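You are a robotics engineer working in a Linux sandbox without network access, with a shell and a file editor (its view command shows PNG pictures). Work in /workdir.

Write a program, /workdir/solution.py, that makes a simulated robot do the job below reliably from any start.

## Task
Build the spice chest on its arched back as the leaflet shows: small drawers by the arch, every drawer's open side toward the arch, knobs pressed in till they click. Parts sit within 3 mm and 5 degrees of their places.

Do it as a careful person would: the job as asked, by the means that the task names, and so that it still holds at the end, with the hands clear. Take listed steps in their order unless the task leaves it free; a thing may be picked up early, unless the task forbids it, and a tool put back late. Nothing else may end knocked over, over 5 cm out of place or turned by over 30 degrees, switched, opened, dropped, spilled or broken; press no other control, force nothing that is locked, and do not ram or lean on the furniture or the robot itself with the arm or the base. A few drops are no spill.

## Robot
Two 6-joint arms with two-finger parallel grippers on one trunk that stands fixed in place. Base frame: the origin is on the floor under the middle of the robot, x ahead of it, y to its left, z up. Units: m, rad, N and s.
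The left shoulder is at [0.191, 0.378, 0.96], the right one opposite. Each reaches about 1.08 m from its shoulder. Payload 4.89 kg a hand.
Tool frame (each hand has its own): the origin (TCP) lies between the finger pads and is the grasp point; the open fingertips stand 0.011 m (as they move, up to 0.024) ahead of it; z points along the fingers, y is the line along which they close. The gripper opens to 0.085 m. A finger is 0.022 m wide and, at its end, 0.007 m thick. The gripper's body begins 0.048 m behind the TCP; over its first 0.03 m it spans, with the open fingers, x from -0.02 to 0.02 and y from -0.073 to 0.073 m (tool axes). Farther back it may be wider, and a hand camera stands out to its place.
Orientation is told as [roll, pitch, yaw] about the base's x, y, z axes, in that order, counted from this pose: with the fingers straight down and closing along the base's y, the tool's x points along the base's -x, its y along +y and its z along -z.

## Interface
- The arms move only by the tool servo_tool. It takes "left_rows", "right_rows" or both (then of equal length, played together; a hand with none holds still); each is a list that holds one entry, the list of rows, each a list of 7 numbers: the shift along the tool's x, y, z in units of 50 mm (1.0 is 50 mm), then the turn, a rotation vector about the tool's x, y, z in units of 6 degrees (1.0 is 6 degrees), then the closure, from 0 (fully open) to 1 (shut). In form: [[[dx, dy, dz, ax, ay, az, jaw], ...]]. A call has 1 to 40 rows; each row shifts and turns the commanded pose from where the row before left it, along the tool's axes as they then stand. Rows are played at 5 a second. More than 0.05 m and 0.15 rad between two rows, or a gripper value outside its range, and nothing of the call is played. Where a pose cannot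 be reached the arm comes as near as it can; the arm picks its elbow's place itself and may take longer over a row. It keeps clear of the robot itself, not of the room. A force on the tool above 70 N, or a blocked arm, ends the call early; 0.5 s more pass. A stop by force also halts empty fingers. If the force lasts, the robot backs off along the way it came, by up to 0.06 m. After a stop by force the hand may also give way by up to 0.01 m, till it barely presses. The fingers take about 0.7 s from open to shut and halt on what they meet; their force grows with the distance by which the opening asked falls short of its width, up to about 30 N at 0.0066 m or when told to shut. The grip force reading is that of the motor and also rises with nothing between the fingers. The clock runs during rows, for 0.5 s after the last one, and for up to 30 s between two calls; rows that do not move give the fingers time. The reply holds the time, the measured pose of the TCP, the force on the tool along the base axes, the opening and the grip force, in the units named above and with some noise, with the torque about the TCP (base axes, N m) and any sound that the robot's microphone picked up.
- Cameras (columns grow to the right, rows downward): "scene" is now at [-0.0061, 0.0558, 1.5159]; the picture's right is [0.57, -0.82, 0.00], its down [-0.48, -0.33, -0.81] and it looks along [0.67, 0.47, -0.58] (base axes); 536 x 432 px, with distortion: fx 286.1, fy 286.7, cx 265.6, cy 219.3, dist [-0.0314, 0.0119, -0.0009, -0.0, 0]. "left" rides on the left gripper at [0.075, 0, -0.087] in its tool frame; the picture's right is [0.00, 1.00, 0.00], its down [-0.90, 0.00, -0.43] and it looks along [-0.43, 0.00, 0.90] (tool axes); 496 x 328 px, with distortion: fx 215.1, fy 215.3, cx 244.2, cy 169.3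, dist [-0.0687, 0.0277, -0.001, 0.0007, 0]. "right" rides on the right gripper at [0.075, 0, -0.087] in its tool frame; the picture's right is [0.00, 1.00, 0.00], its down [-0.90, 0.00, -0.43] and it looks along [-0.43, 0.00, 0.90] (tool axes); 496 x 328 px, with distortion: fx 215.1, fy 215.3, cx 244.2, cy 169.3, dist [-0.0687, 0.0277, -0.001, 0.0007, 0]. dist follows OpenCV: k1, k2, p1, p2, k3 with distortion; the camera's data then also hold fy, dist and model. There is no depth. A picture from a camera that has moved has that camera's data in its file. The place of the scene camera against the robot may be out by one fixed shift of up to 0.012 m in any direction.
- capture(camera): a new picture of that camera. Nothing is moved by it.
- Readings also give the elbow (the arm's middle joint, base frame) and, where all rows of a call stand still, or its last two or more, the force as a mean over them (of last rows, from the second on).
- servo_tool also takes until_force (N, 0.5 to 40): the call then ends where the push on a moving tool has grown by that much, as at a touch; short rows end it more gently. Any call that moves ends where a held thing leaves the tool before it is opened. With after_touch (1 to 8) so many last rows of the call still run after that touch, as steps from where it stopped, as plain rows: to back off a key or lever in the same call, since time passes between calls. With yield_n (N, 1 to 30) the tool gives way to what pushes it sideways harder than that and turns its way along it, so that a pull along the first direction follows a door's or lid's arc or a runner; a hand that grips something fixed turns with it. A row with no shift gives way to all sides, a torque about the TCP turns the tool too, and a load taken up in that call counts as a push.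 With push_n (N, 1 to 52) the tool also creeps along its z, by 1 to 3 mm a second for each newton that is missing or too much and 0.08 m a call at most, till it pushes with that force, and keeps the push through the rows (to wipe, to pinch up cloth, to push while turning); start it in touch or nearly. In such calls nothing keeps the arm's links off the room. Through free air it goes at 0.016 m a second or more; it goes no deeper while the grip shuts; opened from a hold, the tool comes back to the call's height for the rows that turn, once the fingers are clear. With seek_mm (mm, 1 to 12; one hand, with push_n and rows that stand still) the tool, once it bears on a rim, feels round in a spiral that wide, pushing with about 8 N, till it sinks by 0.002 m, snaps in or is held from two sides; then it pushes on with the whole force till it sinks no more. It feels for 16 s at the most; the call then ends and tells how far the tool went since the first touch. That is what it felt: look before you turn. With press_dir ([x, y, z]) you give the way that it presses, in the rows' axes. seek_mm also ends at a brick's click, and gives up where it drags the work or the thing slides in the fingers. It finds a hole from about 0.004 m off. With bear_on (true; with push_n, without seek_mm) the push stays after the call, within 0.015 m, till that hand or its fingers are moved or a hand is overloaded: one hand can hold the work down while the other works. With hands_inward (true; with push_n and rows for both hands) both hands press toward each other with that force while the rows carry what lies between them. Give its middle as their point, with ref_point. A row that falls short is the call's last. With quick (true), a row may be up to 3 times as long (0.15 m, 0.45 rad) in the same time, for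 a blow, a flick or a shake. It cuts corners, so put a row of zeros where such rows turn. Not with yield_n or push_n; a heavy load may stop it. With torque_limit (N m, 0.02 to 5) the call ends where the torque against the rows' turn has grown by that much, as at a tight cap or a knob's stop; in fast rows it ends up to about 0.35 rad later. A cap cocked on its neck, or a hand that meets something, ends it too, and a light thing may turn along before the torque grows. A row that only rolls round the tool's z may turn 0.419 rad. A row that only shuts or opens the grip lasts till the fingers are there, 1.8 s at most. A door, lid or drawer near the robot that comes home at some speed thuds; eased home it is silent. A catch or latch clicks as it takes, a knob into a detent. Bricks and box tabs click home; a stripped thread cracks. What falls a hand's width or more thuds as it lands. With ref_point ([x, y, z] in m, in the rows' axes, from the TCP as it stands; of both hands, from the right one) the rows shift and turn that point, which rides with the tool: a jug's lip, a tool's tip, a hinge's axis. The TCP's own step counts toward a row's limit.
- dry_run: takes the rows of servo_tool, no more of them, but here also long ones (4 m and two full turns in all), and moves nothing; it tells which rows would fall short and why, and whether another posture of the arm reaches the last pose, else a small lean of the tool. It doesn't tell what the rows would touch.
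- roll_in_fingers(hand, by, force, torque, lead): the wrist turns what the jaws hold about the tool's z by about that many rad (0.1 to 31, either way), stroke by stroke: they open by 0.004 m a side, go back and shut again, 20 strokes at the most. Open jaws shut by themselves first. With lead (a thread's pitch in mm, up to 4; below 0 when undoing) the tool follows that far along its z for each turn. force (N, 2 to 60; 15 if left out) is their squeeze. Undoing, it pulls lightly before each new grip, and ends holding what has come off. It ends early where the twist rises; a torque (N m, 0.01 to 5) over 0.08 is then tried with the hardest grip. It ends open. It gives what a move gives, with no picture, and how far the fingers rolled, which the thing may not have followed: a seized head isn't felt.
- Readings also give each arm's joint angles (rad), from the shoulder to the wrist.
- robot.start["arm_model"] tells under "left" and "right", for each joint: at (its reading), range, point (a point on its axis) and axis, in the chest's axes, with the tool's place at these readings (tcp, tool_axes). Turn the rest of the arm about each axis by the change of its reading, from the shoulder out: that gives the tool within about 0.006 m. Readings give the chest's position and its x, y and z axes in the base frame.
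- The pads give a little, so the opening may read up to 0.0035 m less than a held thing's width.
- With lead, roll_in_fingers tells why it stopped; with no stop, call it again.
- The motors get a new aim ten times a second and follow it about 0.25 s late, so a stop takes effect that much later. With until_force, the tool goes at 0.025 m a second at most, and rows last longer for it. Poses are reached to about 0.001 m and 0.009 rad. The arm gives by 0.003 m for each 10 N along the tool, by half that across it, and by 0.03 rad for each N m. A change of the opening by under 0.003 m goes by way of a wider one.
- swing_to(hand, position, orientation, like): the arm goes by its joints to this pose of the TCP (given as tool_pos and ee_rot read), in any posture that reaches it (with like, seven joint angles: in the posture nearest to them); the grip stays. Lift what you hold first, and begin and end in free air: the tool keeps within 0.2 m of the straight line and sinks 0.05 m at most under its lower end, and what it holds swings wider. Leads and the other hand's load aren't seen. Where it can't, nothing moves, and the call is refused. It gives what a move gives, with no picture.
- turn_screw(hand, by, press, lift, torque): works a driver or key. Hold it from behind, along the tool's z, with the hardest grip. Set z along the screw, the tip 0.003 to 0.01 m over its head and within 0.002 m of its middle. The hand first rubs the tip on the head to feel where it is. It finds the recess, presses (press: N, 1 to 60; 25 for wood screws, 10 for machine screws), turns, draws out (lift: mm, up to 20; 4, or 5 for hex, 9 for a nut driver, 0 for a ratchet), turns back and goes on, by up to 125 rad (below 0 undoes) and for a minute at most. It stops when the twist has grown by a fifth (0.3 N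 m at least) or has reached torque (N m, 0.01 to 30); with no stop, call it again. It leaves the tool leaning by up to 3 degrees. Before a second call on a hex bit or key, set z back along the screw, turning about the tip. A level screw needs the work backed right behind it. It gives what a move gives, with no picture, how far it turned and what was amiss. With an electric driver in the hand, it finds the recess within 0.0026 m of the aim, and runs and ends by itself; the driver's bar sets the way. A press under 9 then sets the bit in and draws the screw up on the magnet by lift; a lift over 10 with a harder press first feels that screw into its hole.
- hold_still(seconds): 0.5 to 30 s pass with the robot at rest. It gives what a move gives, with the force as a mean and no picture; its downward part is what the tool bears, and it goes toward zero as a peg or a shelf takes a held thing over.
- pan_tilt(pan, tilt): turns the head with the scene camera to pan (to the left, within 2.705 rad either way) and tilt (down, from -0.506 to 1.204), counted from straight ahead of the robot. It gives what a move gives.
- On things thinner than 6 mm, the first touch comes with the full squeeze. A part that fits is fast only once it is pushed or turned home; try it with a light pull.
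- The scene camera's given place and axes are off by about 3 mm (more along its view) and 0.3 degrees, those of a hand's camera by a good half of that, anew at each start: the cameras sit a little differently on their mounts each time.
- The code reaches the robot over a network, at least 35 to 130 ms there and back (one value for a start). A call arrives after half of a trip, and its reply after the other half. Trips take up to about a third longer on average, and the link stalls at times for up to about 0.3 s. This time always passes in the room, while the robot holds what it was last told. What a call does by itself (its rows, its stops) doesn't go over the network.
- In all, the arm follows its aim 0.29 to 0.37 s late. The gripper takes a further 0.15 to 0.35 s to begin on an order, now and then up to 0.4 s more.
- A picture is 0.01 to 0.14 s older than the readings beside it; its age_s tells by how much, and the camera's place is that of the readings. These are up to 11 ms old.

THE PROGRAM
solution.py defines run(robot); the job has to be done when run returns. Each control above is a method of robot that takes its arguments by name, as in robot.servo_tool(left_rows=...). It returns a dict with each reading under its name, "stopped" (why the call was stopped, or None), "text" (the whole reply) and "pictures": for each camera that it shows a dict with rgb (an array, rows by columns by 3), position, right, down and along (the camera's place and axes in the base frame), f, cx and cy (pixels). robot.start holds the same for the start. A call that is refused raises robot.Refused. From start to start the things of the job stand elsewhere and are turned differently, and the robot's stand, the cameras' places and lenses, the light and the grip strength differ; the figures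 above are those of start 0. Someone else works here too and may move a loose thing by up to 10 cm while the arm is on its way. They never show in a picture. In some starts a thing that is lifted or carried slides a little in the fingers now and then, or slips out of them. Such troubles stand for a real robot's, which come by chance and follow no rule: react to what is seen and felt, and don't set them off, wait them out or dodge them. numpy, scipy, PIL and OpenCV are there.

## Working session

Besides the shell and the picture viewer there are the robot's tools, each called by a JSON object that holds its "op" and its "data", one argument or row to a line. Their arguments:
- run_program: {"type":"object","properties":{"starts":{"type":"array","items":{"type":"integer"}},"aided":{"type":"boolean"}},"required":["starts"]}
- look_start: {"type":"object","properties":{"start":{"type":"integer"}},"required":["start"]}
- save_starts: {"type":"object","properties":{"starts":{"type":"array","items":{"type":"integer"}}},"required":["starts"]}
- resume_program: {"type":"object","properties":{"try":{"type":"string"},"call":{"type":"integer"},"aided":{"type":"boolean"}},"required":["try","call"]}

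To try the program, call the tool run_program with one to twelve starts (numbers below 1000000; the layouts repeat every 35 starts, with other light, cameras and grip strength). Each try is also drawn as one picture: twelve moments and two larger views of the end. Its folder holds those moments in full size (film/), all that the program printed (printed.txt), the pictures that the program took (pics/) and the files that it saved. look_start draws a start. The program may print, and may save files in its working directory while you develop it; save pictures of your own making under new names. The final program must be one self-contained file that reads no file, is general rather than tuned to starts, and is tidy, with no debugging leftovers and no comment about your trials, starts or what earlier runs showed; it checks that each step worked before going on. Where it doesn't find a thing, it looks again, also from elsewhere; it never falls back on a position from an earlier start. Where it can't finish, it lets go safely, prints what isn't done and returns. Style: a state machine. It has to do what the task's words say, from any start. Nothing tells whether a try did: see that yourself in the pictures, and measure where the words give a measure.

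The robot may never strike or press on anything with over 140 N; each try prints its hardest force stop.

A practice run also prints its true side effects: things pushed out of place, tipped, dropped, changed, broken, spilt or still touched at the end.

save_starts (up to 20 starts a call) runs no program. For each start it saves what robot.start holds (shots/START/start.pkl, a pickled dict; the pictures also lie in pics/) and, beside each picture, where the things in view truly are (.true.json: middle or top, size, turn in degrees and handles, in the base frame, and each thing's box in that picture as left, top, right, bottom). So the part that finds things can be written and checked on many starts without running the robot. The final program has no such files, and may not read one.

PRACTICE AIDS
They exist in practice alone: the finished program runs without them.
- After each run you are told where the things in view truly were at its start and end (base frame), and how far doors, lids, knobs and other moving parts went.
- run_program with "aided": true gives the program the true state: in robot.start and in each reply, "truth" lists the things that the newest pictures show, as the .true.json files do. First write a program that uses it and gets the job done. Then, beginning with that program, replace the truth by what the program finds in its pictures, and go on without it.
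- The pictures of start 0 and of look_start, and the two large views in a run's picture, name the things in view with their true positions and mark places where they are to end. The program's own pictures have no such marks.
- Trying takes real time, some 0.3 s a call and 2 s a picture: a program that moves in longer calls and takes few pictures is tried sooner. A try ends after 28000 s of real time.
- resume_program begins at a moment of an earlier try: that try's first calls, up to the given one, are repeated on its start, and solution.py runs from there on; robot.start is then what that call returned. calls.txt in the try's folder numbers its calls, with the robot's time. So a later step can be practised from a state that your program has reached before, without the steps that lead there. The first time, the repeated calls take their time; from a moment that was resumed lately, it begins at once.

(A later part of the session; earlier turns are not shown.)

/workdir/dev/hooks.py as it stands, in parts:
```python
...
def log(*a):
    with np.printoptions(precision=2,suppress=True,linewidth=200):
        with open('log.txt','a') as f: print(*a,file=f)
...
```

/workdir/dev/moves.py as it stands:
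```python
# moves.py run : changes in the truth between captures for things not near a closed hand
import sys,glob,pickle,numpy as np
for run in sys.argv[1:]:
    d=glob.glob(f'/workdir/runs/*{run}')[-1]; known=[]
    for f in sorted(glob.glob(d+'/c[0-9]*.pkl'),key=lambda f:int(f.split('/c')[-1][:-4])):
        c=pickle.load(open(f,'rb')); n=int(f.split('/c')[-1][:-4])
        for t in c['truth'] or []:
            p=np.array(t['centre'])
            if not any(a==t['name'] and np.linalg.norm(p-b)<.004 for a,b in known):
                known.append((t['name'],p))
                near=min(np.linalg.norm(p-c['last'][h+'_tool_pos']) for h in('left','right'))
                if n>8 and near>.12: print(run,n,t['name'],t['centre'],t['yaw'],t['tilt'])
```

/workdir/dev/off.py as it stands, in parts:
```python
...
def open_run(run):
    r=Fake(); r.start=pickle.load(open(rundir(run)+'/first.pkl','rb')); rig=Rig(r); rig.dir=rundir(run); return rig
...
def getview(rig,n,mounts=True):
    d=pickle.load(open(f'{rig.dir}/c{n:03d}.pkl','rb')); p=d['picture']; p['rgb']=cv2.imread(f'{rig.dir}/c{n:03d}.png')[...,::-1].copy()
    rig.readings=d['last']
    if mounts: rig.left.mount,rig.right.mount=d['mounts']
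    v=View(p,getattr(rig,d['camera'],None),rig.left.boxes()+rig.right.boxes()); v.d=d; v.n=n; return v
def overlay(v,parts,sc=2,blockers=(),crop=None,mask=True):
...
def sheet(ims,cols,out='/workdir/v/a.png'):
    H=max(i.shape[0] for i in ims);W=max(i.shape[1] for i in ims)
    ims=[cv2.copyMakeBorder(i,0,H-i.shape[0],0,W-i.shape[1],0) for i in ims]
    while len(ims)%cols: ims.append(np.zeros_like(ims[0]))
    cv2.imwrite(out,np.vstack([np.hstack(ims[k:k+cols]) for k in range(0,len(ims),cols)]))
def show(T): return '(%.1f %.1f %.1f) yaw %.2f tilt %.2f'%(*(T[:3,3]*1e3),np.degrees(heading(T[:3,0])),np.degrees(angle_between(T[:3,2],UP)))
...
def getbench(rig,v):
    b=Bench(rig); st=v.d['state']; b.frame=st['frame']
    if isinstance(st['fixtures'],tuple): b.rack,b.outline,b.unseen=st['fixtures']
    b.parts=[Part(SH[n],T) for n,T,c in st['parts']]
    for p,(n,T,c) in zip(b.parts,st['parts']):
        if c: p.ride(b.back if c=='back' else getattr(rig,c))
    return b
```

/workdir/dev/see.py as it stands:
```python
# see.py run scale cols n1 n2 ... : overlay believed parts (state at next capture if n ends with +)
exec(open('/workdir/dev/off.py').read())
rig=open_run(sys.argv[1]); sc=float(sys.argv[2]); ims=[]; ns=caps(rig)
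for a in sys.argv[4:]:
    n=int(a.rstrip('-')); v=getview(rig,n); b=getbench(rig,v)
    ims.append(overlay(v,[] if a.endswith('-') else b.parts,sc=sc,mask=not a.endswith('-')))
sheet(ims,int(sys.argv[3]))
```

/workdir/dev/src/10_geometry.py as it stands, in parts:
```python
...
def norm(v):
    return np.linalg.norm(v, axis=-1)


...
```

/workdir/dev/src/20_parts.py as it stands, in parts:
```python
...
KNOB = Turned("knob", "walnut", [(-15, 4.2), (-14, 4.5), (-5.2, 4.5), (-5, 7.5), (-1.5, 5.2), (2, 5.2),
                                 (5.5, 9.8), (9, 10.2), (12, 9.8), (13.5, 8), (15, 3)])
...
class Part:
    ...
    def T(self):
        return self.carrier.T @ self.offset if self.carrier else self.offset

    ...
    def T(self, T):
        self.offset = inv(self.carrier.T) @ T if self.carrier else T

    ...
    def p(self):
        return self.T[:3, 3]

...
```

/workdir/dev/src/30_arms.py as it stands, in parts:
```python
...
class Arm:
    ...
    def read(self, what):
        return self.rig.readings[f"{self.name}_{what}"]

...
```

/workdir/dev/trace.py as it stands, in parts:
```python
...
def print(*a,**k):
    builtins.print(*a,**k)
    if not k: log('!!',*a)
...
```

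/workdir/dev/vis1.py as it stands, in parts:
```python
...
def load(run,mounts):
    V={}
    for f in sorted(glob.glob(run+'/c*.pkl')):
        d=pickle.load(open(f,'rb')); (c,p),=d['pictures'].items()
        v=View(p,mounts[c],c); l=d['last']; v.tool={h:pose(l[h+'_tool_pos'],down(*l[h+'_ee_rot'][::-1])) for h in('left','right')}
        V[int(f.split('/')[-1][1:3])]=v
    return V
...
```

```bash
cd /workdir && grep -v '^  #' runs/018_start11/log.txt | cut -c1-170 | sed -n 25,110p
```

```text
   found knob (931.7 -180.6 756.2) yaw 89.92 tilt 0.01
   found knob (911.4 -391.4 756.0) yaw 68.90 tilt 0.00
   found knob (838.0 -195.4 756.2) yaw 177.57 tilt 0.00
   found knob (818.1 -271.4 754.3) yaw 99.75 tilt 0.01
>> choose side cpu4
>> make_room side cpu4
>> draw_near side cpu5
   grasped arched back left tilt 0.00 (814.1 5.8 749.1) yaw -72.42 tilt 0.05 w 0.068
>> choose side cpu5
>> make_room side cpu5
>> choose side cpu5
>> pick side cpu5
   grasped side left tilt 0.00 (654.7 261.9 781.3) yaw 89.78 tilt 0.29 w 0.0123
>> carry side cpu5
   h [0.7 -0.4 27.7]mm [1 -6 5]mrad
>> align side cpu5
   h [0.6 -0.1 28.3]mm [1 -8 7]mrad
   chest sup 0.91 367
   at [0.0 -0.7 29.1]mm [-2 -7 6]mrad slid [-0.5 -0.2 0.2]mm [-2 2 0]mrad chest (738.3 -7.8 749.1) yaw -71.72 tilt sup 0.94 173
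   orient flip False [   0.   -170.24  -30.43 -139.69] (769.9 -103.4 813.2) yaw 18.65 tilt 0.45
>> enter side cpu5
   h [-0.1 -1.1 4.2]mm [1 2 -3]mrad
>> slide_home side cpu5
>> check side cpu5
   chest sup 0.85 327
   sits [-0.0 -0.4 0.1]mm [1 1 -1]mrad sup 0.86 307
>> choose side cpu5
>> pick side cpu5
   grasped side left tilt 0.00 (699.4 261.8 781.1) yaw 89.84 tilt 0.04 w 0.0119
>> carry side cpu5
   h [-1.1 -0.8 27.9]mm [-2 1 6]mrad
>> align side cpu5
   h [-1.1 -1.3 28.4]mm [-2 1 6]mrad
   chest sup 0.95 379
   at [-1.3 -1.8 28.4]mm [-4 1 3]mrad slid [0.1 -0.0 -0.6]mm [-2 -4 -2]mrad chest (738.2 -8.6 749.0) yaw -71.81 tilt sup 0.93 297
   orient flip False [   0.   -178.62  -17.68 -161.25] (707.7 88.6 812.4) yaw -161.66 tilt 0.24
>> enter side cpu5
   h [-0.1 0.1 3.1]mm [5 -2 2]mrad
>> slide_home side cpu5
>> check side cpu5
   chest sup 0.94 447
   sits [-0.1 0.3 0.1]mm [4 -0 -2]mrad sup 0.92 428
>> choose plain dovetailed board cpu6
>> pick plain dovetailed board cpu6
   grasped plain dovetailed board left tilt 0.00 (744.6 266.6 780.2) yaw 89.99 tilt 0.64 w 0.0122
>> carry plain dovetailed board cpu6
>> align plain dovetailed board cpu6
   chest sup 0.85 768
   at [2.1 -1.4 87.7]mm [1 -1 -7]mrad slid [0.9 0.0 1.3]mm [-3 -6 -6]mrad chest (737.8 -8.8 748.9) yaw -71.61 tilt sup 0.75 200
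>> enter plain dovetailed board cpu6
   h [-1.0 0.7 61.8]mm [1 -1 0]mrad
>> slide_home plain dovetailed board cpu6
>> check plain dovetailed board cpu6
   chest sup 0.65 877
   sits [-0.2 0.1 0.2]mm [-9 -5 14]mrad sup 0.54 350
>> choose grooved dovetailed board cpu6
>> pick grooved dovetailed board cpu6
   grasped grooved dovetailed board left tilt 0.00 (790.1 266.3 780.7) yaw -90.41 tilt 1.09 w 0.0122
>> carry grooved dovetailed board cpu6
>> align grooved dovetailed board cpu6
   chest sup 0.47 1085
   at [-1.7 0.8 85.4]mm [-9 -2 2]mrad slid [-0.7 0.3 -0.0]mm [-7 -4 2]mrad chest (737.9 -8.8 749.2) yaw -71.83 tilt sup 0.59 251
   orient flip True [ 0.   -5.3  -0.72 -4.86] (796.6 8.7 869.6) yaw -71.72 tilt 0.55
>> replan grooved dovetailed board cpu7
>> carry grooved dovetailed board cpu7
>> align grooved dovetailed board cpu7
   chest sup 0.57 1103
   at [-1.6 -0.1 86.6]mm [-7 -9 2]mrad slid [0.6 0.2 -0.4]mm [-8 -5 -4]mrad chest (737.1 -8.0 749.2) yaw -71.62 tilt sup 0.65 223
   orient flip False [ 0.   -2.27 -0.7  -1.83] (796.5 10.0 870.8) yaw 108.49 tilt 0.65
!! align: it is not clear which way round the grooved dovetailed board is
>> recover grooved dovetailed board cpu7
>> replan grooved dovetailed board cpu7
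>> carry grooved dovetailed board cpu7
>> align grooved dovetailed board cpu7
   chest sup 0.57 1089
   at [1.0 0.0 86.7]mm [-12 4 -16]mrad slid [1.2 0.4 -0.4]mm [-15 1 -12]mrad chest (737.1 -7.3 749.2) yaw -71.55 tilt sup 0.71 176
   orient flip False [  0.   -10.87  -0.69 -10.43] (795.5 13.3 870.9) yaw 107.54 tilt 0.73
>> enter grooved dovetailed board cpu7
   h [0.7 -0.5 64.3]mm [6 -2 0]mrad
>> slide_home grooved dovetailed board cpu7
>> check grooved dovetailed board cpu7
   chest sup 0.46 1096
   sits [-0.2 -0.4 -0.6]mm [-2 -1 14]mrad sup 0.50 400
>> choose shelf cpu8
>> pick shelf cpu8
   grasped shelf left tilt 0.00 (835.2 261.9 781.3) yaw -90.11 tilt 0.63 w 0.0098
```

```bash
cd /workdir && awk '/>> align plain/,/>> choose grooved/' runs/018_start11/log.txt | cut -c1-260; echo; awk '/>> align shelf/,/>> choose divider/' runs/018_start16/log.txt | cut -c1-260
```

```text
>> align plain dovetailed board cpu6
  #96 capture left
  #97 capture right
   chest sup 0.85 768
   at [2.1 -1.4 87.7]mm [1 -1 -7]mrad slid [0.9 0.0 1.3]mm [-3 -6 -6]mrad chest (737.8 -8.8 748.9) yaw -71.61 tilt sup 0.75 200
>> enter plain dovetailed board cpu6
  #98 t162.4 r251 Lx3 [0.6791,-0.0296,0.8863] [-0.004,-0.005,-1.244] F[0.5,-0.5,-1.0] w0.0122   
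  #99 t165.6 r256 Lx11 [0.679,-0.0302,0.8754] [-0.004,-0.004,-1.244] F[-0.4,-0.1,-0.2] w0.0122 {'until_force': 2.5} stopped in row 11 (left hand): the force on the tool changed by as much as was asked; the commanded pose now l 
   h [-1.0 0.7 61.8]mm [1 -1 0]mrad
>> slide_home plain dovetailed board cpu6
  #100 t169.7 r263 Lx32 [0.6787,-0.0306,0.8462] [-0.003,-0.009,-1.243] F[-0.6,0.5,0.1] w0.0122 {'until_force': 3.5} stopped in row 18 (left hand): the force on the tool changed by as much as was asked; the commanded pose now l 
  #101 t171.0 r266 Lx18 [0.6782,-0.0305,0.8462] [-0.003,-0.007,-1.243] F[0.0,0.8,1.0] w0.0122 {'until_force': 5.0} stopped in row 3 (left hand): the force on the tool changed by as much as was asked; the commanded pose now li 
  #102 t172.5 r268 Lx2 [0.6782,-0.0305,0.8462] [-0.003,-0.007,-1.243] F[0.04,0.13,0.21] w0.0253   
  #103 t174.7 r270 Lx7 [0.6798,-0.0305,0.9081] [-0.003,-0.007,-1.243] F[-0.7,-0.7,0.2] w0.0253   
>> check plain dovetailed board cpu6
  #104 capture left
  #105 capture right
   chest sup 0.65 877
   sits [-0.2 0.1 0.2]mm [-9 -5 14]mrad sup 0.54 350
>> choose grooved dovetailed board cpu6

>> align shelf cpu6
  #139 capture left
  #140 capture right
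   chest sup 0.76 1341
   at [-0.4 0.0 86.2]mm [-8 33 -1]mrad slid [0.4 -0.0 1.2]mm [-2 38 -3]mrad chest (753.0 5.0 748.7) yaw -77.48 tilt  sup 0.75 154
   orient flip False [  0.   -15.91   0.1  -15.63] (752.9 5.4 869.8) yaw -77.57 tilt 1.93
>> enter shelf cpu6
  #141 t223.4 r370 Lx3 [0.7528,0.0052,0.8876] [0.007,-0.039,-1.351] F[-0.7,0.2,-1.0] w0.01   
  #142 t224.2 r371 Lx1 [0.7525,0.0063,0.8864] [-0.002,-0.035,-1.351] F[-0.8,0.7,-0.7] w0.01   
  #143 t227.3 r374 Lx11 [0.753,0.0054,0.8779] [-0.002,-0.038,-1.351] F[-1.5,0.3,0.7] w0.01 {'until_force': 2.5} stopped in row 11 (left hand): the force on the tool changed by as much as was asked; the commanded pose now l 
   h [1.0 0.0 64.5]mm [-5 -0 -1]mrad
>> slide_home shelf cpu6
  #144 t231.1 r383 Lx34 [0.7528,0.0069,0.8502] [0.0,-0.04,-1.353] F[0.0,0.3,1.2] w0.01 {'until_force': 3.5} stopped in row 16 (left hand): the force on the tool changed by as much as was asked; the commanded pose now l 
  #145 t232.2 r385 Lx20 [0.753,0.0068,0.8502] [0.0,-0.038,-1.353] F[-0.9,0.2,0.6] w0.01 {'until_force': 5.0} stopped in row 3 (left hand): the force on the tool changed by as much as was asked; the commanded pose now li 
  #146 t233.7 r387 Lx2 [0.753,0.0068,0.8502] [0.0,-0.039,-1.344] F[0.32,-0.01,0.02] w0.0221   
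  #147 t235.7 r389 Lx7 [0.7518,0.0072,0.9107] [0.0,-0.039,-1.344] F[-0.4,0.4,0.5] w0.0221   
>> check shelf cpu6
  #148 capture left
  #149 capture right
   chest sup 0.75 1162
   sits [-1.3 -0.1 0.2]mm [1 8 -9]mrad sup 0.52 321
>> choose divider cpu7
```

```bash
cd /workdir && python3 dev/see.py 018_start11 1.6 2 96 97 104- 105- && python3 - <<'E'
import pickle
for r,ns in(('018_start11',(97,105)),('018_start16',(140,149))):
  for n in ns:
    c=pickle.load(open(f'/workdir/runs/{r}/c{n:03d}.pkl','rb'))
    for t in c['truth']:
        if abs(t['centre'][1])<.15: print(r,n,t['name'],t['centre'],t['yaw'],t['tilt'])
E
```

```text
018_start11 97 arched chest back [0.754, -0.003, 0.75] -72.0 0
018_start11 97 chest side [0.769, -0.103, 0.784] 108.0 0
018_start11 97 chest side [0.706, 0.086, 0.784] -72.0 0
018_start11 97 plain dovetailed board [0.681, -0.031, 0.871] -72.0 0
018_start11 97 small spice drawer [0.632, -0.119, 0.775] -87.0 0
018_start11 105 arched chest back [0.754, -0.003, 0.75] -72.0 0
018_start11 105 chest side [0.77, -0.105, 0.784] 108.0 3
018_start11 105 chest side [0.706, 0.087, 0.784] -72.0 1
018_start11 105 plain dovetailed board [0.681, -0.037, 0.82] -71.0 23
018_start11 105 small spice drawer [0.632, -0.119, 0.775] -87.0 0
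018_start16 140 arched chest back [0.769, 0.009, 0.75] -78.0 0
018_start16 140 chest side [0.775, -0.093, 0.784] 103.0 0
018_start16 140 chest side [0.731, 0.103, 0.784] -77.0 0
018_start16 140 plain dovetailed board [0.692, -0.008, 0.784] 102.0 0
018_start16 140 grooved dovetailed board [0.814, 0.019, 0.784] -78.0 0
018_start16 140 chest shelf board [0.753, 0.005, 0.872] -77.0 0
018_start16 140 walnut drawer knob [0.943, -0.124, 0.755] 97.0 0
018_start16 140 leaflet [1.111, 0.016, 0.873] -100.0 0
018_start16 149 arched chest back [0.77, 0.008, 0.75] -78.0 0
018_start16 149 chest side [0.775, -0.094, 0.784] 102.0 2
018_start16 149 chest side [0.731, 0.103, 0.784] -78.0 1
018_start16 149 plain dovetailed board [0.693, -0.009, 0.784] 102.0 0
018_start16 149 grooved dovetailed board [0.814, 0.018, 0.784] -78.0 0
018_start16 149 chest shelf board [0.754, 0.001, 0.818] -78.0 22
018_start16 149 walnut drawer knob [0.943, -0.124, 0.755] 97.0 0
018_start16 149 leaflet [1.111, 0.016, 0.873] -100.0 0
```

View /workdir/v/a.png

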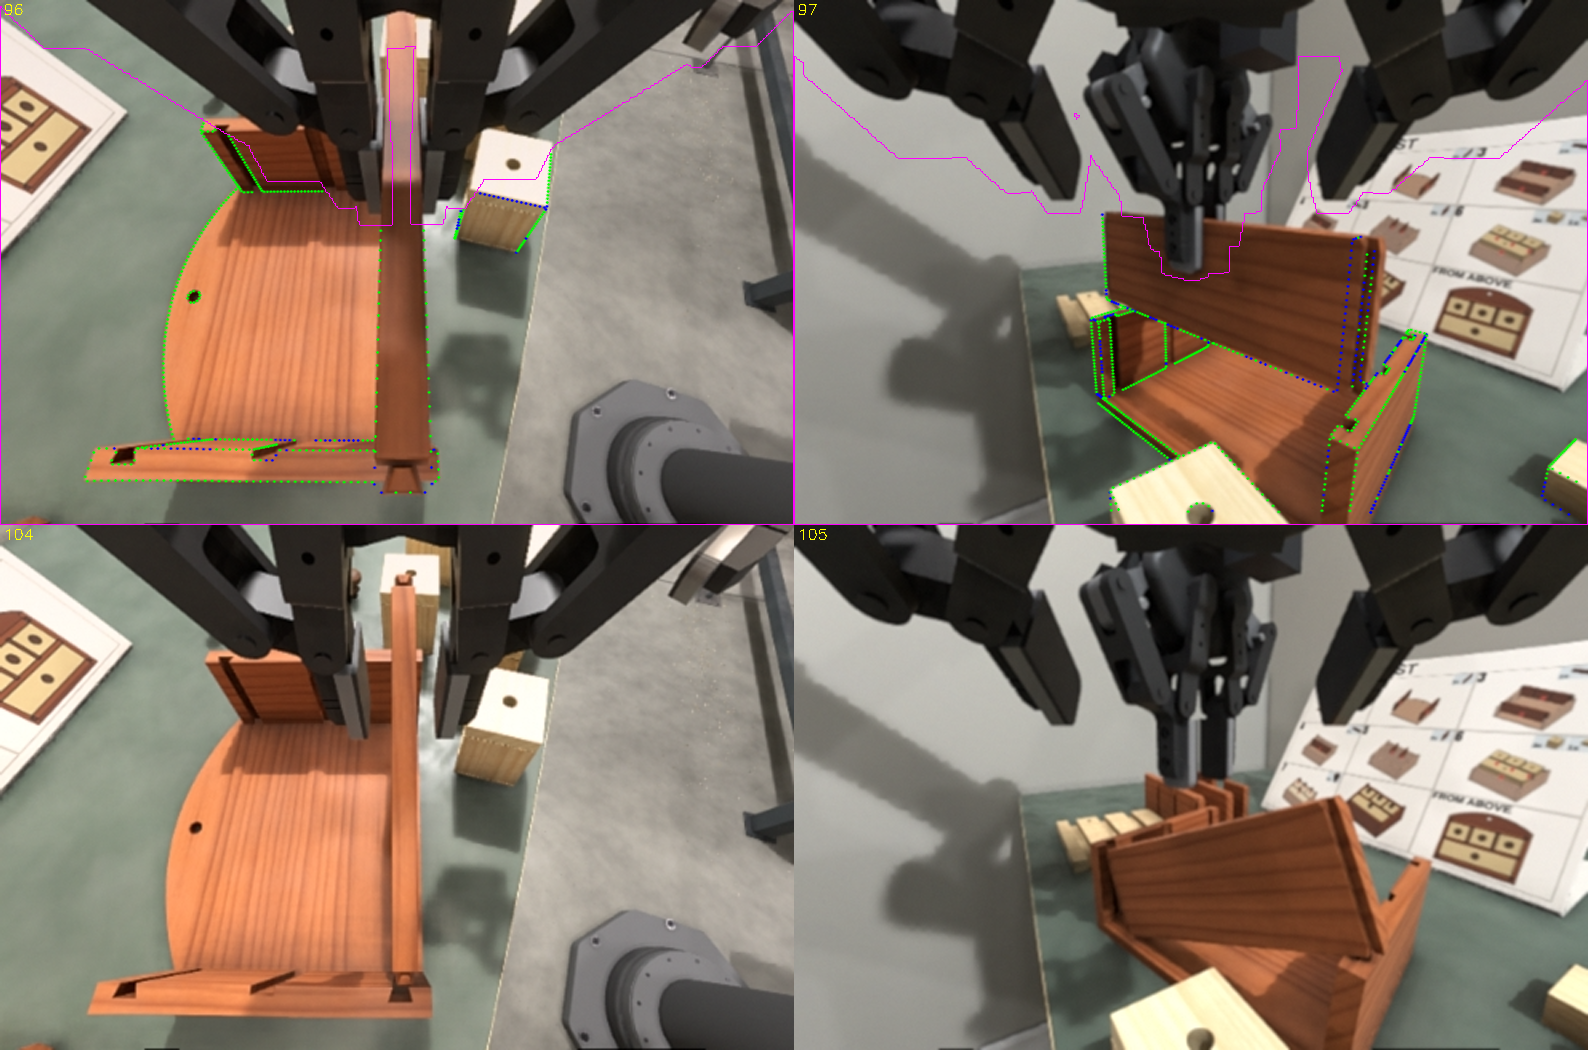

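```bash
cd /workdir && cat > dev/ev_enter.py <<'E'
import sys,re
for run in sys.argv[1:]:
    L=open(run+'/log.txt').read().split('\n'); out=[]; cur=None
    for l in L:
        if l.startswith('>>'):
            cur=None
            if l.startswith('>> enter'): cur=[l.split()[2][:4]]; out.append(cur)
            if l.startswith('>> press'): out.append(['PRESS'])
        elif cur is not None:
            if 'until_force' in l: st='*' if 'stopped' in l else ''
            m=re.match(r'   h \[(\S+) (\S+) (\S+)\]',l)
            if m and st is not None: cur.append('%.0f%s'%(float(m[3]),st)); st=None
    print(run[-11:],' '.join(c[0]+':'+','.join(c[1:]) for c in out))
E
python3 dev/ev_enter.py runs/018*; grep -h '^!!' runs/018*/log.txt | sort | uniq -c; grep -c 'left the tool' runs/018*/log.txt
```

```text
/018_start1 side:5 side:4 plai:70*,63 groo:69*,70*,70*,62 shel:62 divi:62 divi:71*,63 smal:61 smal:61 smal:61 wide:62 knob:11*,2 knob:3 knob:10*,11*,2 knob:2
018_start11 side:4 side:3 plai:62* groo:64*
018_start13 side:4 side:4 plai:63 groo:62 shel:63 divi:62 divi:63 smal:63 smal:62 smal:62 wide:61 knob:3 knob:3 knob:3
018_start15 side:4 side:12*,4 plai:63 groo:62 shel:69*,62 divi:61 divi:63 smal:63 smal:61 smal:62 wide:63 knob:11*,4 knob:1 knob:3 knob:3
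018_start16 side:4 side:4 plai:62 groo:61 shel:64* divi:68*,68*,68*,65*,68*,64* PRESS: PRESS: PRESS:
018_start17 side:12*,5 side:4 plai:62 groo:66*,70*,63 shel:62 divi:62 divi:62 smal:62 smal:63 smal:62 wide:62 knob:3 knob:3 knob:3 knob:2
018_start19 side:3 side:4 plai:62 groo:63 shel:63 divi:62 divi:62 smal:62 smal:62 smal:61 wide:62 knob:2 knob:2 knob:2 knob:3
/018_start2 side:4 side:5 plai:62 groo:61 shel:63 divi:63 divi:63 smal:62 smal:62 smal:63 wide:62 knob:2 knob:2 knob:2 knob:2
/018_start4 side:4 side:4 plai:63 groo:61 shel:62 divi:62 divi:62 smal:63 smal:64 smal:62 wide:62 PRESS: knob:7*,8*,8*,8*,8*,8*,8*,8*,8*
/018_start5 side:4 side:4 plai:62 groo:61 shel:62 divi:62 divi:62 smal:64 smal:62 smal:61 wide:62 knob:3 knob:11*,3 knob:3 knob:2
      1 !! Not done: 1 x knob
      1 !! Not done: 1 x shelf, 2 x divider, 3 x small drawer, 1 x wide drawer, 4 x knob
      1 !! Not done: 2 x divider, 3 x small drawer, 1 x wide drawer, 4 x knob
      1 !! Not done: 4 x knob
      6 !! The spice chest is built.
      1 !! align: it is not clear which way round the grooved dovetailed board is
      2 !! align: the chest is not where it was
      1 !! carry: the left arm was stopped on its way
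      2 !! carry: the right arm was stopped on its way
      3 !! choose: there is no way to grip the knob
      1 !! enter: the knob does not find its way in
      1 !! pick: the knob is no longer where it was
      1 !! pick: the small drawer is no longer where it was
      1 !! press: the divider does not go home
      1 !! replan: there is no room to put the knob down
      1 !! replan: there is no room to put the shelf down
runs/018_start1/log.txt:0
runs/018_start11/log.txt:0
runs/018_start13/log.txt:1
runs/018_start15/log.txt:0
runs/018_start16/log.txt:0
runs/018_start17/log.txt:0
runs/018_start19/log.txt:0
runs/018_start2/log.txt:0
runs/018_start4/log.txt:0
runs/018_start5/log.txt:0
```

```bash
cd /workdir && awk '/>> choose knob/,0' runs/018_start4/log.txt | grep -v '^  #' | cut -c1-170 | head -90
```

```text
>> choose knob cpu12
>> pick knob cpu12
!! pick: the knob is no longer where it was
>> recover knob cpu12
>> choose knob cpu12
>> survey knob cpu12
   found knob (926.6 -309.6 767.0) yaw 148.80 tilt 0.01
>> choose knob cpu12
>> pick knob cpu12
   grasped knob right tilt 0.00 (927.4 -309.1 767.0) yaw 148.96 tilt 0.40 w 0.0211
>> carry knob cpu12
   h [0.4 -0.1 25.1]mm [-2 5 0]mrad
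>> align knob cpu12
   h [0.3 0.1 25.3]mm [-2 5 0]mrad
   chest sup 0.66 1992
   at [-0.7 0.3 23.1]mm [-3 10 2]mrad slid [-0.4 0.1 -2.8]mm [-3 10 0]mrad chest (738.9 -48.1 748.7) yaw -90.51 til sup 0.42 37
>> enter knob cpu13
   h [-0.5 0.2 7.3]mm [2 -3 -7]mrad
   h [-0.1 0.1 14.3]mm [2 -3 -7]mrad
   chest sup 0.66 1919
   at [-2.1 -0.7 14.9]mm [-2 3 -6]mrad slid [-2.2 -0.9 -2.2]mm [-7 16 0]mrad chest (738.8 -48.1 748.7) yaw -90.55 til sup 0.60 34
   h [-0.3 -0.1 8.1]mm [-2 3 3]mrad
   h [-0.1 -0.1 13.8]mm [-2 3 3]mrad
   chest sup 0.67 1914
   at [-0.0 -0.1 13.7]mm [0 -4 3]mrad slid [-2.1 -0.9 -2.3]mm [-5 9 0]mrad chest (738.7 -48.1 748.7) yaw -90.58 til sup 0.59 33
   h [-0.3 -1.5 7.9]mm [-3 4 -6]mrad
   h [-0.1 -1.0 13.3]mm [-3 4 -6]mrad
   chest sup 0.68 1900
   at [0.1 -1.1 13.2]mm [-2 -0 -5]mrad slid [-2.1 -0.9 -2.4]mm [-4 4 -0]mrad chest (738.8 -48.3 748.7) yaw -90.61 til sup 0.55 34
   h [0.9 0.0 7.7]mm [-2 -0 4]mrad
   h [0.8 0.1 14.1]mm [-2 -0 4]mrad
   chest sup 0.67 1916
   at [1.0 0.3 14.0]mm [-1 -7 2]mrad slid [-1.9 -0.9 -2.4]mm [-3 -2 -0]mrad chest (738.9 -48.1 748.7) yaw -90.55 til sup 0.62 33
   h [-1.9 -0.4 7.9]mm [-4 1 2]mrad
   h [-1.9 -0.3 13.3]mm [-4 1 2]mrad
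   chest sup 0.67 1907
   at [-2.6 -0.5 13.0]mm [-4 -3 1]mrad slid [-2.5 -1.1 -2.8]mm [-2 -6 -0]mrad chest (738.9 -48.1 748.6) yaw -90.48 til sup 0.55 35
   h [1.0 1.3 7.5]mm [4 1 -7]mrad
   h [0.9 1.1 13.3]mm [4 1 -7]mrad
   chest sup 0.67 1935
   at [1.8 1.5 14.0]mm [5 -2 -5]mrad slid [-1.8 -0.8 -2.1]mm [-1 -9 -0]mrad chest (738.9 -48.1 748.6) yaw -90.56 til sup 0.56 33
   h [-0.9 -2.0 8.4]mm [-3 -6 3]mrad
   h [-0.9 -1.9 13.8]mm [-3 -6 3]mrad
   chest sup 0.67 1896
   at [-1.1 -1.9 13.8]mm [-1 -12 2]mrad slid [-1.9 -0.8 -2.1]mm [-0 -15 -0]mrad chest (738.9 -48.1 748.6) yaw -90.51 til sup 0.66 33
   h [-0.8 1.4 8.1]mm [-1 -5 2]mrad
   h [-1.0 1.5 14.0]mm [-1 -5 2]mrad
   chest sup 0.67 1931
   at [-0.9 1.6 13.5]mm [1 -12 3]mrad slid [-1.9 -0.9 -2.5]mm [2 -21 -0]mrad chest (738.9 -48.0 748.7) yaw -90.58 til sup 0.58 34
   h [0.5 -0.5 8.0]mm [2 3 3]mrad
!! enter: the knob does not find its way in
>> recover knob cpu15
>> replan knob cpu15
!! replan: there is no room to put the knob down
>> give_up knob cpu16
>> withdraw knob cpu16
!! Not done: 4 x knob
END
```

```bash
cd /workdir && grep -B3 -A3 'stopped on its way' runs/018_start1/log.txt | cut -c1-260; awk '/>> choose knob/,0' runs/018_start4/log.txt | grep -E 'capture|>>' | head -32 | tr '\n' ' '; grep -B12 -A12 '>> press' runs/018_start4/log.txt | cut -c1-200
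```

```text
  #192 t317.9 r480 Rx8 [0.5545,-0.3594,1.0374] [0.005,-0.003,0.124] F[0.3,-0.7,-1.1] w0.0852   
  #193 t321.5 r485 Lx13 [0.741,-0.0244,0.9013] [0.0,-0.005,1.512] F[0.3,0.2,-0.4] w0.01   
  #194 t324.9 r489 Rx14 [0.6469,0.0042,0.9248] [-0.161,-1.049,-0.377] F[0.0,0.5,1.0] w0.0852   {'right hand out of reach, approached as far as the arm can': "row 13 (row 13: the arm would meet the robot's body; short by 0.029 m and 0.122 rad)"}
!! carry: the right arm was stopped on its way
>> recover shelf cpu8
  #195 t326.8 r491 Lx6 [0.7392,-0.0273,0.9145] [0.0,-0.005,1.51] F[0.3,0.4,-0.6] w0.01   
>> replan shelf cpu8
--
  #401 t664.6 r1001 Rx14 [0.7694,-0.0313,0.8741] [0.001,0.005,-0.059] F[-0.2,0.1,0.2] w0.0204   
   h [0.8 -1.1 24.8]mm [-2 0 3]mrad
  #402 t668.2 r1006 Lx15 [0.6655,-0.0633,0.9202] [0.12,-1.079,0.33] F[-0.5,0.0,0.0] w0.0846   {'left hand out of reach, approached as far as the arm can': "row 14 (row 14: the arm would meet the robot's body; short by 0.018 m and 0.07 rad)"}
!! carry: the left arm was stopped on its way
>> recover knob cpu14
  #403 t670.1 r1009 Rx6 [0.7707,-0.03,0.8893] [0.002,0.005,-0.057] F[0.2,0.0,-0.2] w0.0204   
>> replan knob cpu14
>> choose knob cpu12 >> pick knob cpu12   #299 capture right >> recover knob cpu12 >> choose knob cpu12 >> survey knob cpu12   #303 capture right   #305 capture right   #307 capture right >> choose knob cpu12 >> pick knob cpu12   #309 capture right >> carry knob cpu12 >> align knob cpu12   #316 capture left   #317 capture right >> enter knob cpu13   #324 capture left   #325 capture right   #329 capture left   #330 capture right   #335 capture left   #336 capture right   #342 capture left   #343 capture right   #348 capture left   #349 capture right   #353 capture left   #354 capture right   #359 capture left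   #360 capture right   #366 capture left   #284 t552.8 r743 Rx1 [0.7084,-0.0475,0.9004] [-0.004,0.005,-1.583] F[-0.6,0.4,-0.8] w0.0495   
  #285 t555.8 r749 Rx11 [0.7092,-0.0485,0.8899] [-0.004,0.005,-1.583] F[0.5,0.3,-1.1] w0.0495 {'until_force': 2.5}  
   h [0.7 0.5 62.3]mm [-4 -0 -1]mrad
>> slide_home wide drawer cpu11
  #286 t561.5 r757 Rx24 [0.7088,-0.0474,0.8413] [-0.004,0.005,-1.583] F[1.2,0.7,-1.9] w0.0495 {'until_force': 3.5}  
  #287 t563.1 r759 Rx2 [0.7088,-0.0475,0.8413] [-0.004,0.005,-1.583] F[0.09,0.05,-0.08] w0.063   
  #288 t564.9 r760 Rx5 [0.7095,-0.0476,0.8869] [-0.002,0.005,-1.583] F[0.6,0.0,-0.7] w0.063   
>> check wide drawer cpu11
  #289 capture left
  #290 capture right
   chest sup 0.77 1857
   sits [0.0 -0.9 1.2]mm [-0 -15 -1]mrad sup 0.77 350
>> press wide drawer cpu11
  #291 t567.3 r763 Rx2 [0.7095,-0.0476,0.8867] [-0.004,0.005,-1.583] F[0.09,0.3,-0.11] w0.0   
  #292 t571.1 r766 Rx15 [0.7065,-0.1123,0.8589] [0.005,-0.005,0.447] F[0.6,0.3,0.1] w0.0   
  #293 t574.5 r770 Rx13 [0.7066,-0.1122,0.8427] [-0.002,0.0,0.447] F[-0.2,-0.4,2.0] w0.0 {'until_force': 12} stopped in row 13 (right hand): the force on the tool changed by as much as was asked; the 
  #294 t575.7 r772 Rx2 [0.7075,-0.1122,0.86] [-0.002,0.0,0.438] F[0.4,-0.2,0.4] w0.0   
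  #295 t577.3 r774 Rx4 [0.707,-0.1125,0.8942] [-0.002,0.0,0.438] F[0.7,0.4,-0.5] w0.0505   
>> check wide drawer cpu12
  #296 capture left
  #297 capture right
   chest sup 0.74 2134
   sits [-1.0 -0.2 -0.9]mm [-15 2 2]mrad sup 0.79 285
>> choose knob cpu12
>> pick knob cpu12
```

```bash
cd /workdir && python3 - <<'E'
exec(open('/workdir/dev/off.py').read())
rig=open_run('018_start4'); ims=[]
for n,m in((299,299),(309,309),(316,324),(317,324),(324,329),(325,329)):
    v=getview(rig,n); b=getbench(rig,v)
    ks=[p for p in b.parts if p.shape is KNOB]; k=min(ks,key=lambda p:norm(p.p-rig.right.T[:3,3]))
    ims.append(overlay(v,b.parts,sc=5,crop=(k.p,480)))
    print(n,show(k.T),[(t['centre'],t['tilt']) for t in v.d['truth'] if 'knob' in t['name'] and norm(np.array(t['centre'])-k.p)<.03])
sheet(ims,3)
E
```

```text
299 (926.4 -309.8 767.2) yaw 109.21 tilt 0.00 [([0.926, -0.31, 0.767], 0)]
309 (926.6 -309.6 767.0) yaw 148.80 tilt 0.01 [([0.926, -0.31, 0.767], 0)]
316 (770.0 16.9 849.2) yaw 157.10 tilt 0.28 [([0.769, 0.017, 0.85], 3)]
317 (770.0 16.9 849.2) yaw 157.10 tilt 0.28 [([0.769, 0.017, 0.85], 3)]
324 (770.1 17.1 838.0) yaw 156.59 tilt 0.19 [([0.769, 0.017, 0.841], 3)]
325 (770.1 17.1 838.0) yaw 156.59 tilt 0.19 [([0.769, 0.017, 0.841], 3)]
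```

View /workdir/v/a.png

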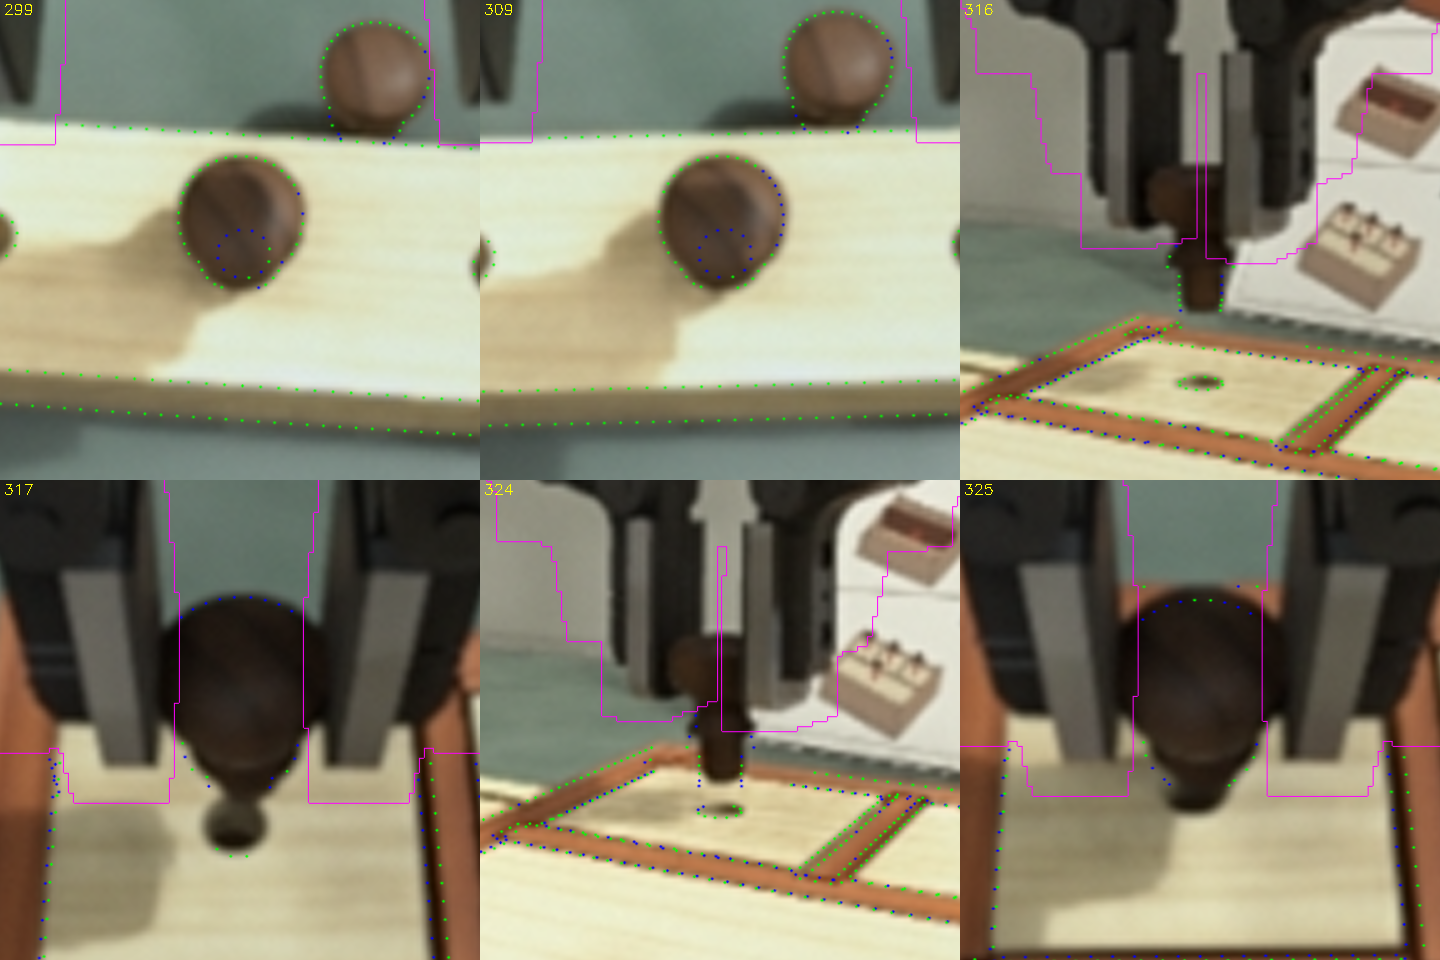

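```bash
cd /workdir
python3 dev/moves.py 018_start17 018_start13 015_start3 | cut -c1-120; grep -B4 -A1 'left the tool' runs/01[2-8]*/log.txt | cut -c1-200; python3 - <<'E'
import pickle,glob,numpy as np
J={'left':[],'right':[]}
for f in glob.glob('/workdir/runs/018*/c[0-9]*.pkl'):
    c=pickle.load(open(f,'rb'))['last']
    for h in J: J[h].append(c[h+'_joint angles'])
for h in J: print(h,np.min(J[h],0),np.max(J[h],0))
m=pickle.load(open('/workdir/runs/018_start1/first.pkl','rb'))['arm_model']['right']; print(m['range'])
import cv2; print(cv2.__version__, cv2.createLineSegmentDetector)
E
```

```text
018_start17 21 leaflet [1.176, 0.021, 0.873] -84.0 0
018_start13 21 knob block [0.857, -0.262, 0.751] -90.0 0
018_start13 21 leaflet [1.124, -0.063, 0.873] -94.0 0
018_start13 54 arched chest back [0.781, 0.027, 0.75] -84.0 0
018_start13 332 walnut drawer knob [0.964, -0.224, 0.749] -153.0 75
015_start3 21 knob block [0.907, -0.212, 0.751] -90.0 0
015_start3 21 leaflet [1.184, 0.0, 0.873] -99.0 0
015_start3 89 small spice drawer [0.799, -0.094, 0.775] -91.0 0
015_start3 98 arched chest back [0.769, 0.077, 0.75] -4.0 0
015_start3 367 oak cover strip [0.863, -0.614, 0.745] 0.0 0
runs/012_start10/log.txt-pre [-0.3 0.8 -0.7]mm [5 0 -6]mrad (np.float32(0.90479285), 131)
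runs/012_start10/log.txt-  #265 t381.3 r565 Rx4 [0.8304,-0.3777,0.821] [0.002,-0.005,-0.983] F[0.0,-0.2,-0.2] w0.0744   
runs/012_start10/log.txt-  #266 t382.2 r566 Rx1 [0.8302,-0.3774,0.8183] [0.002,-0.005,-0.983] F[-0.7,-0.2,0.1] w0.0744   
runs/012_start10/log.txt-  #267 t384.3 r568 Rx2 [0.8301,-0.3774,0.8185] [0.0,-0.01,-0.983] F[-0.14,-0.28,1.19] w0.0555   
runs/012_start10/log.txt:  #268 t386.3 r570 Rx4 [0.8302,-0.3777,0.8477] [0.0,-0.012,-0.983] F[0.7,-0.6,0.7] w0.0  stopped in row 4 (right hand): the held thing left the tool; the commanded pose is now
runs/012_start10/log.txt-  #269 t390.2 r574 Rx15 [0.7439,0.1346,0.9182] [0.0,-0.009,0.136] F[0.2,0.4,1.1] w0.0   
--
runs/012_start25/log.txt-  #253 t419.0 r607 Rx1 [0.7707,-0.0746,0.8225] [-0.014,-0.003,0.05] F[-6.8,-8.2,26.4] w0.0778   
runs/012_start25/log.txt-  #254 t419.9 r610 Rx1 [0.7717,-0.0732,0.8126] [0.033,-0.002,0.072] F[1.1,0.3,14.0] w0.0794   
runs/012_start25/log.txt-  #255 t420.9 r612 Rx1 [0.7702,-0.0744,0.8111] [0.009,0.005,0.052] F[0.4,2.0,1.9] w0.0769   
runs/012_start25/log.txt-  #256 t423.6 r618 Rx2 [0.7703,-0.0743,0.8146] [0.014,0.004,0.059] F[-0.76,1.94,7.2] w0.042   
runs/012_start25/log.txt:  #257 t425.3 r622 Rx4 [0.7714,-0.0736,0.8388] [0.012,0.009,0.049] F[0.1,1.1,0.6] w0.0118  stopped in row 4 (right hand): the held thing left the tool; the commanded pose is n
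runs/012_start25/log.txt-  #258 t427.7 r628 Lx8 [0.552,0.3382,1.0395] [-0.004,-0.003,-0.159] F[0.3,-0.1,-0.9] w0.085   
--
runs/015_start10/log.txt-  #196 t303.4 r389 Lx2 [0.9298,0.3555,0.8095] [0.007,0.0,-1.571] F[-0.05,-0.02,-0.17] w0.0082   
runs/015_start10/log.txt-   grasped divider left tilt 0.00 (930.0 356.4 779.6) yaw 89.99 tilt 0.40 w 0.0082
runs/015_start10/log.txt-  #197 t304.9 r391 Lx4 [0.9299,0.3554,0.8341] [0.007,0.0,-1.571] F[-0.9,0.6,-0.6] w0.0082   
runs/015_start10/log.txt->> carry divider cpu7
runs/015_start10/log.txt:  #198 t306.9 r394 Lx16 [0.8998,0.3076,0.8979] [0.0,-0.002,-1.262] F[-0.3,0.1,-1.2] w0.0  stopped in row 7 (left hand): the held thing left the tool; the commanded pose is now
runs/015_start10/log.txt-!! carry: the left arm was stopped on its way
--
runs/018_start13/log.txt-   grasped knob right tilt 0.00 (923.9 -232.4 755.8) yaw 88.51 tilt 0.40 w 0.0209
runs/018_start13/log.txt-  #326 t575.5 r874 Rx4 [0.9237,-0.2319,0.8063] [-0.007,0.002,-0.026] F[-0.1,-0.9,0.1] w0.0209   
runs/018_start13/log.txt->> carry knob cpu11
runs/018_start13/log.txt-  #327 t579.0 r880 Lx13 [0.5552,0.3548,1.04] [-0.003,-0.003,-0.134] F[-0.3,0.2,0.6] w0.0852   
runs/018_start13/log.txt:  #328 t581.9 r883 Rx16 [0.8602,-0.1039,0.9151] [0.0,0.005,0.033] F[0.2,-1.1,0.0] w0.0  stopped in row 11 (right hand): the held thing left the tool; the commanded pose is now
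runs/018_start13/log.txt-!! carry: the right arm was stopped on its way
left [-0.958 -0.71   0.     0.325  0.794  0.489 -2.906] [0.775 1.26  0.    2.278 3.77  2.564 2.279]
right [-0.915 -0.302  0.     0.281  0.866  0.506 -2.913] [0.759 1.26  0.    2.159 4.03  2.562 2.234]
[[-2.96706, 2.96706], [-1.65806, 1.95477], [0.0, 0.0], [0.03491, 2.86234], [-1.15192, 4.76475], [-2.96706, 2.96706], [-3.05433, 3.05433]]
4.12.0 <built-in function createLineSegmentDetector>
```

```bash
cd /workdir && for r in runs/018*; do echo -n "${r: -7} "; awk '/^>> check/{n=$3} /sits/{printf "%s:%s ",substr(n,1,2),$(NF-1)}' $r/log.txt; echo; done; for r in runs/018*; do echo -n "${r: -7} "; awk '/^>> align/{n=$3;f=1} /^   at/{if(f)printf "%s:%s ",substr(n,1,2),$(NF-1);f=0}' $r/log.txt; echo; done; cat dev/ev_measure.py; cat dev/exp_side.py | head -30; nproc
```

```text
_start1 si:0.84 si:0.94 pl:0.85 gr:0.83 sh:0.93 di:0.55 di:0.61 sm:0.76 sm:0.86 sm:0.79 wi:0.83 kn:0.73 kn:0.67 kn:0.74 kn:0.76 
start11 si:0.86 si:0.92 pl:0.54 gr:0.50 
start13 si:0.87 si:0.94 pl:0.76 gr:0.89 sh:0.95 di:0.60 di:0.54 sm:0.80 sm:0.75 sm:0.79 wi:0.88 kn:0.76 kn:0.76 kn:0.82 
start15 si:0.87 si:0.86 pl:0.77 gr:0.85 sh:0.89 di:0.48 di:0.62 sm:0.72 sm:0.75 sm:0.73 wi:0.83 kn:0.74 kn:0.72 kn:0.76 kn:0.77 
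start16 si:0.87 si:0.92 pl:0.82 gr:0.85 sh:0.52 di:0.65 di:0.76 di:0.76 
start17 si:0.95 si:0.81 pl:0.72 gr:0.82 sh:0.80 di:0.63 di:0.69 sm:0.85 sm:0.68 sm:0.78 wi:0.80 kn:0.74 kn:0.67 kn:0.77 kn:0.67 
start19 si:0.94 si:0.82 pl:0.68 gr:0.79 sh:0.75 di:0.54 di:0.65 sm:0.79 sm:0.77 sm:0.77 wi:0.94 kn:0.68 kn:0.78 kn:0.74 kn:0.78 
_start2 si:0.84 si:0.94 pl:0.77 gr:0.82 sh:0.91 di:0.50 di:0.62 sm:0.68 sm:0.78 sm:0.82 wi:0.89 kn:0.76 kn:0.77 kn:0.81 kn:0.72 
_start4 si:0.89 si:0.91 pl:0.81 gr:0.78 sh:0.92 di:0.56 di:0.56 sm:0.68 sm:0.77 sm:0.77 wi:0.77 wi:0.79 
_start5 si:0.90 si:0.94 pl:0.85 gr:0.66 sh:0.80 di:0.57 di:0.59 sm:0.77 sm:0.67 sm:0.77 wi:0.88 kn:0.69 kn:0.77 kn:0.78 kn:0.73 
_start1 si:0.91 si:0.95 pl:0.88 gr:0.91 sh:0.85 di:0.91 di:0.93 sm:0.83 sm:0.77 sm:0.75 sm:0.81 wi:0.71 kn:0.75 kn:0.79 kn:0.80 kn:0.81 
start11 si:0.94 si:0.93 pl:0.75 gr:0.59 gr:0.65 gr:0.71 
start13 si:0.89 si:0.90 pl:0.91 gr:0.92 sh:0.89 di:0.90 di:0.91 sm:0.81 sm:0.85 sm:0.82 wi:0.73 kn:0.84 kn:0.79 kn:0.85 
start15 si:0.92 si:0.91 pl:0.88 gr:0.90 sh:0.74 di:0.81 di:0.79 sm:0.76 sm:0.76 sm:0.74 wi:0.70 wi:0.65 kn:0.63 kn:0.68 kn:0.71 kn:0.80 
start16 si:0.88 si:0.93 pl:0.83 gr:0.86 sh:0.75 di:0.81 
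start17 si:0.96 si:0.94 pl:0.83 gr:0.88 sh:0.91 di:0.88 di:0.95 sm:0.82 sm:0.79 sm:0.86 wi:0.85 wi:0.84 kn:0.77 kn:0.78 kn:0.72 kn:0.74 
start19 si:0.92 si:0.91 pl:0.78 gr:0.78 sh:0.86 di:0.90 di:0.90 sm:0.76 sm:0.76 sm:0.76 wi:0.85 wi:0.86 kn:0.72 kn:0.68 kn:0.75 kn:0.57 
_start2 si:0.83 si:0.90 pl:0.86 gr:0.84 sh:0.90 di:0.90 di:0.93 sm:0.77 sm:0.82 sm:0.80 wi:0.79 kn:0.83 kn:0.78 kn:0.80 kn:0.73 
_start4 si:0.94 si:0.95 pl:0.84 gr:0.81 sh:0.89 di:0.90 di:0.92 sm:0.72 sm:0.87 sm:0.80 wi:0.76 wi:0.84 kn:0.42 
_start5 si:0.94 si:0.96 pl:0.88 gr:0.84 sh:0.86 di:0.93 di:0.92 sm:0.86 sm:0.84 sm:0.79 sm:0.78 wi:0.76 wi:0.90 kn:0.84 kn:0.83 kn:0.75 kn:0.85 
exec(open('/workdir/dev/off.py').read())
for run in sys.argv[1:]:
    rig=open_run(run); L=open(rig.dir+'/log.txt').read().split('\n'); seen=set()
    for i,l in enumerate(L):
        if l.startswith('>> pick'): fresh=True
        if l.startswith('>> align') and fresh:
            fresh=False
            n=int(L[i+1].split()[0][1:]) if 'capture' in L[i+1] else int(L[i+2].split()[0][1:])
            vs=[getview(rig,n),getview(rig,n+1)]; b=getbench(rig,vs[0]); p=[q for q in b.parts if q.carrier in rig.arms][0]; arm=p.carrier
            tr=min((t for v in vs for t in v.d['truth']),key=lambda t:norm(t['centre']-p.p)); p0=p.p
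            s,p.T=best_fit(p,[p.T],in_hand(arm),vs,b.others(p),(8,4,2)); fit_chest(b,vs,{p:in_hand(arm)})
            print(run[4:],n,p.shape.name[:8],'prior',(p0-tr['centre'])*1e3,'err',(p.p-tr['centre'])*1e3,'tilt %.1f/%d'%(np.degrees(angle_between(p.T[:3,2],UP)),tr['tilt']),'sup %.2f %d'%support(p,vs,b.others(p)))
RESUME=sorted(__import__('glob').glob('/workdir/runs/015_start14/s*_carry.job'))[0]
def enter(self):
    (part, arm, _, _), entry = self.move, self.place.entry
    for mode in ('f8','seek'):
        for aside in np.array([(0,0),(0,0),(0.7,0),(0,-0.7),(-1.2,0),(0,1.2),(1.5,1.5)])*MM:
            arm.move(shifted(arm.T, UP * (entry + 4 * MM - self.height)), step=0.002, rest=1)
            self.measure()
            feet = apply(part.offset, [(side*.031, 0, -.035) for side in (-1, 1)])
            arm.move(self.tool_at(entry + 3 * MM, aside), step=0.006)
            arm.settle(self.tool_at(entry + 3 * MM, aside), feet)
            a=dev6(self.home,part.T)
            arm.move(shifted(arm.T, UP * (entry - 8 * MM - self.height)), step=MM, until_force=8 if mode=='f8' else 2.5)
            if mode=='seek' and self.height>entry-5.5*MM:
                self.rig.play({arm:arm.still(3)},push_n=8,seek_mm=3)
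            log('RES',mode,aside*1e3,a,'->',dev6(self.home,part.T))
    return None
Assembly.enter=enter
STOP_AT='x'
2
```

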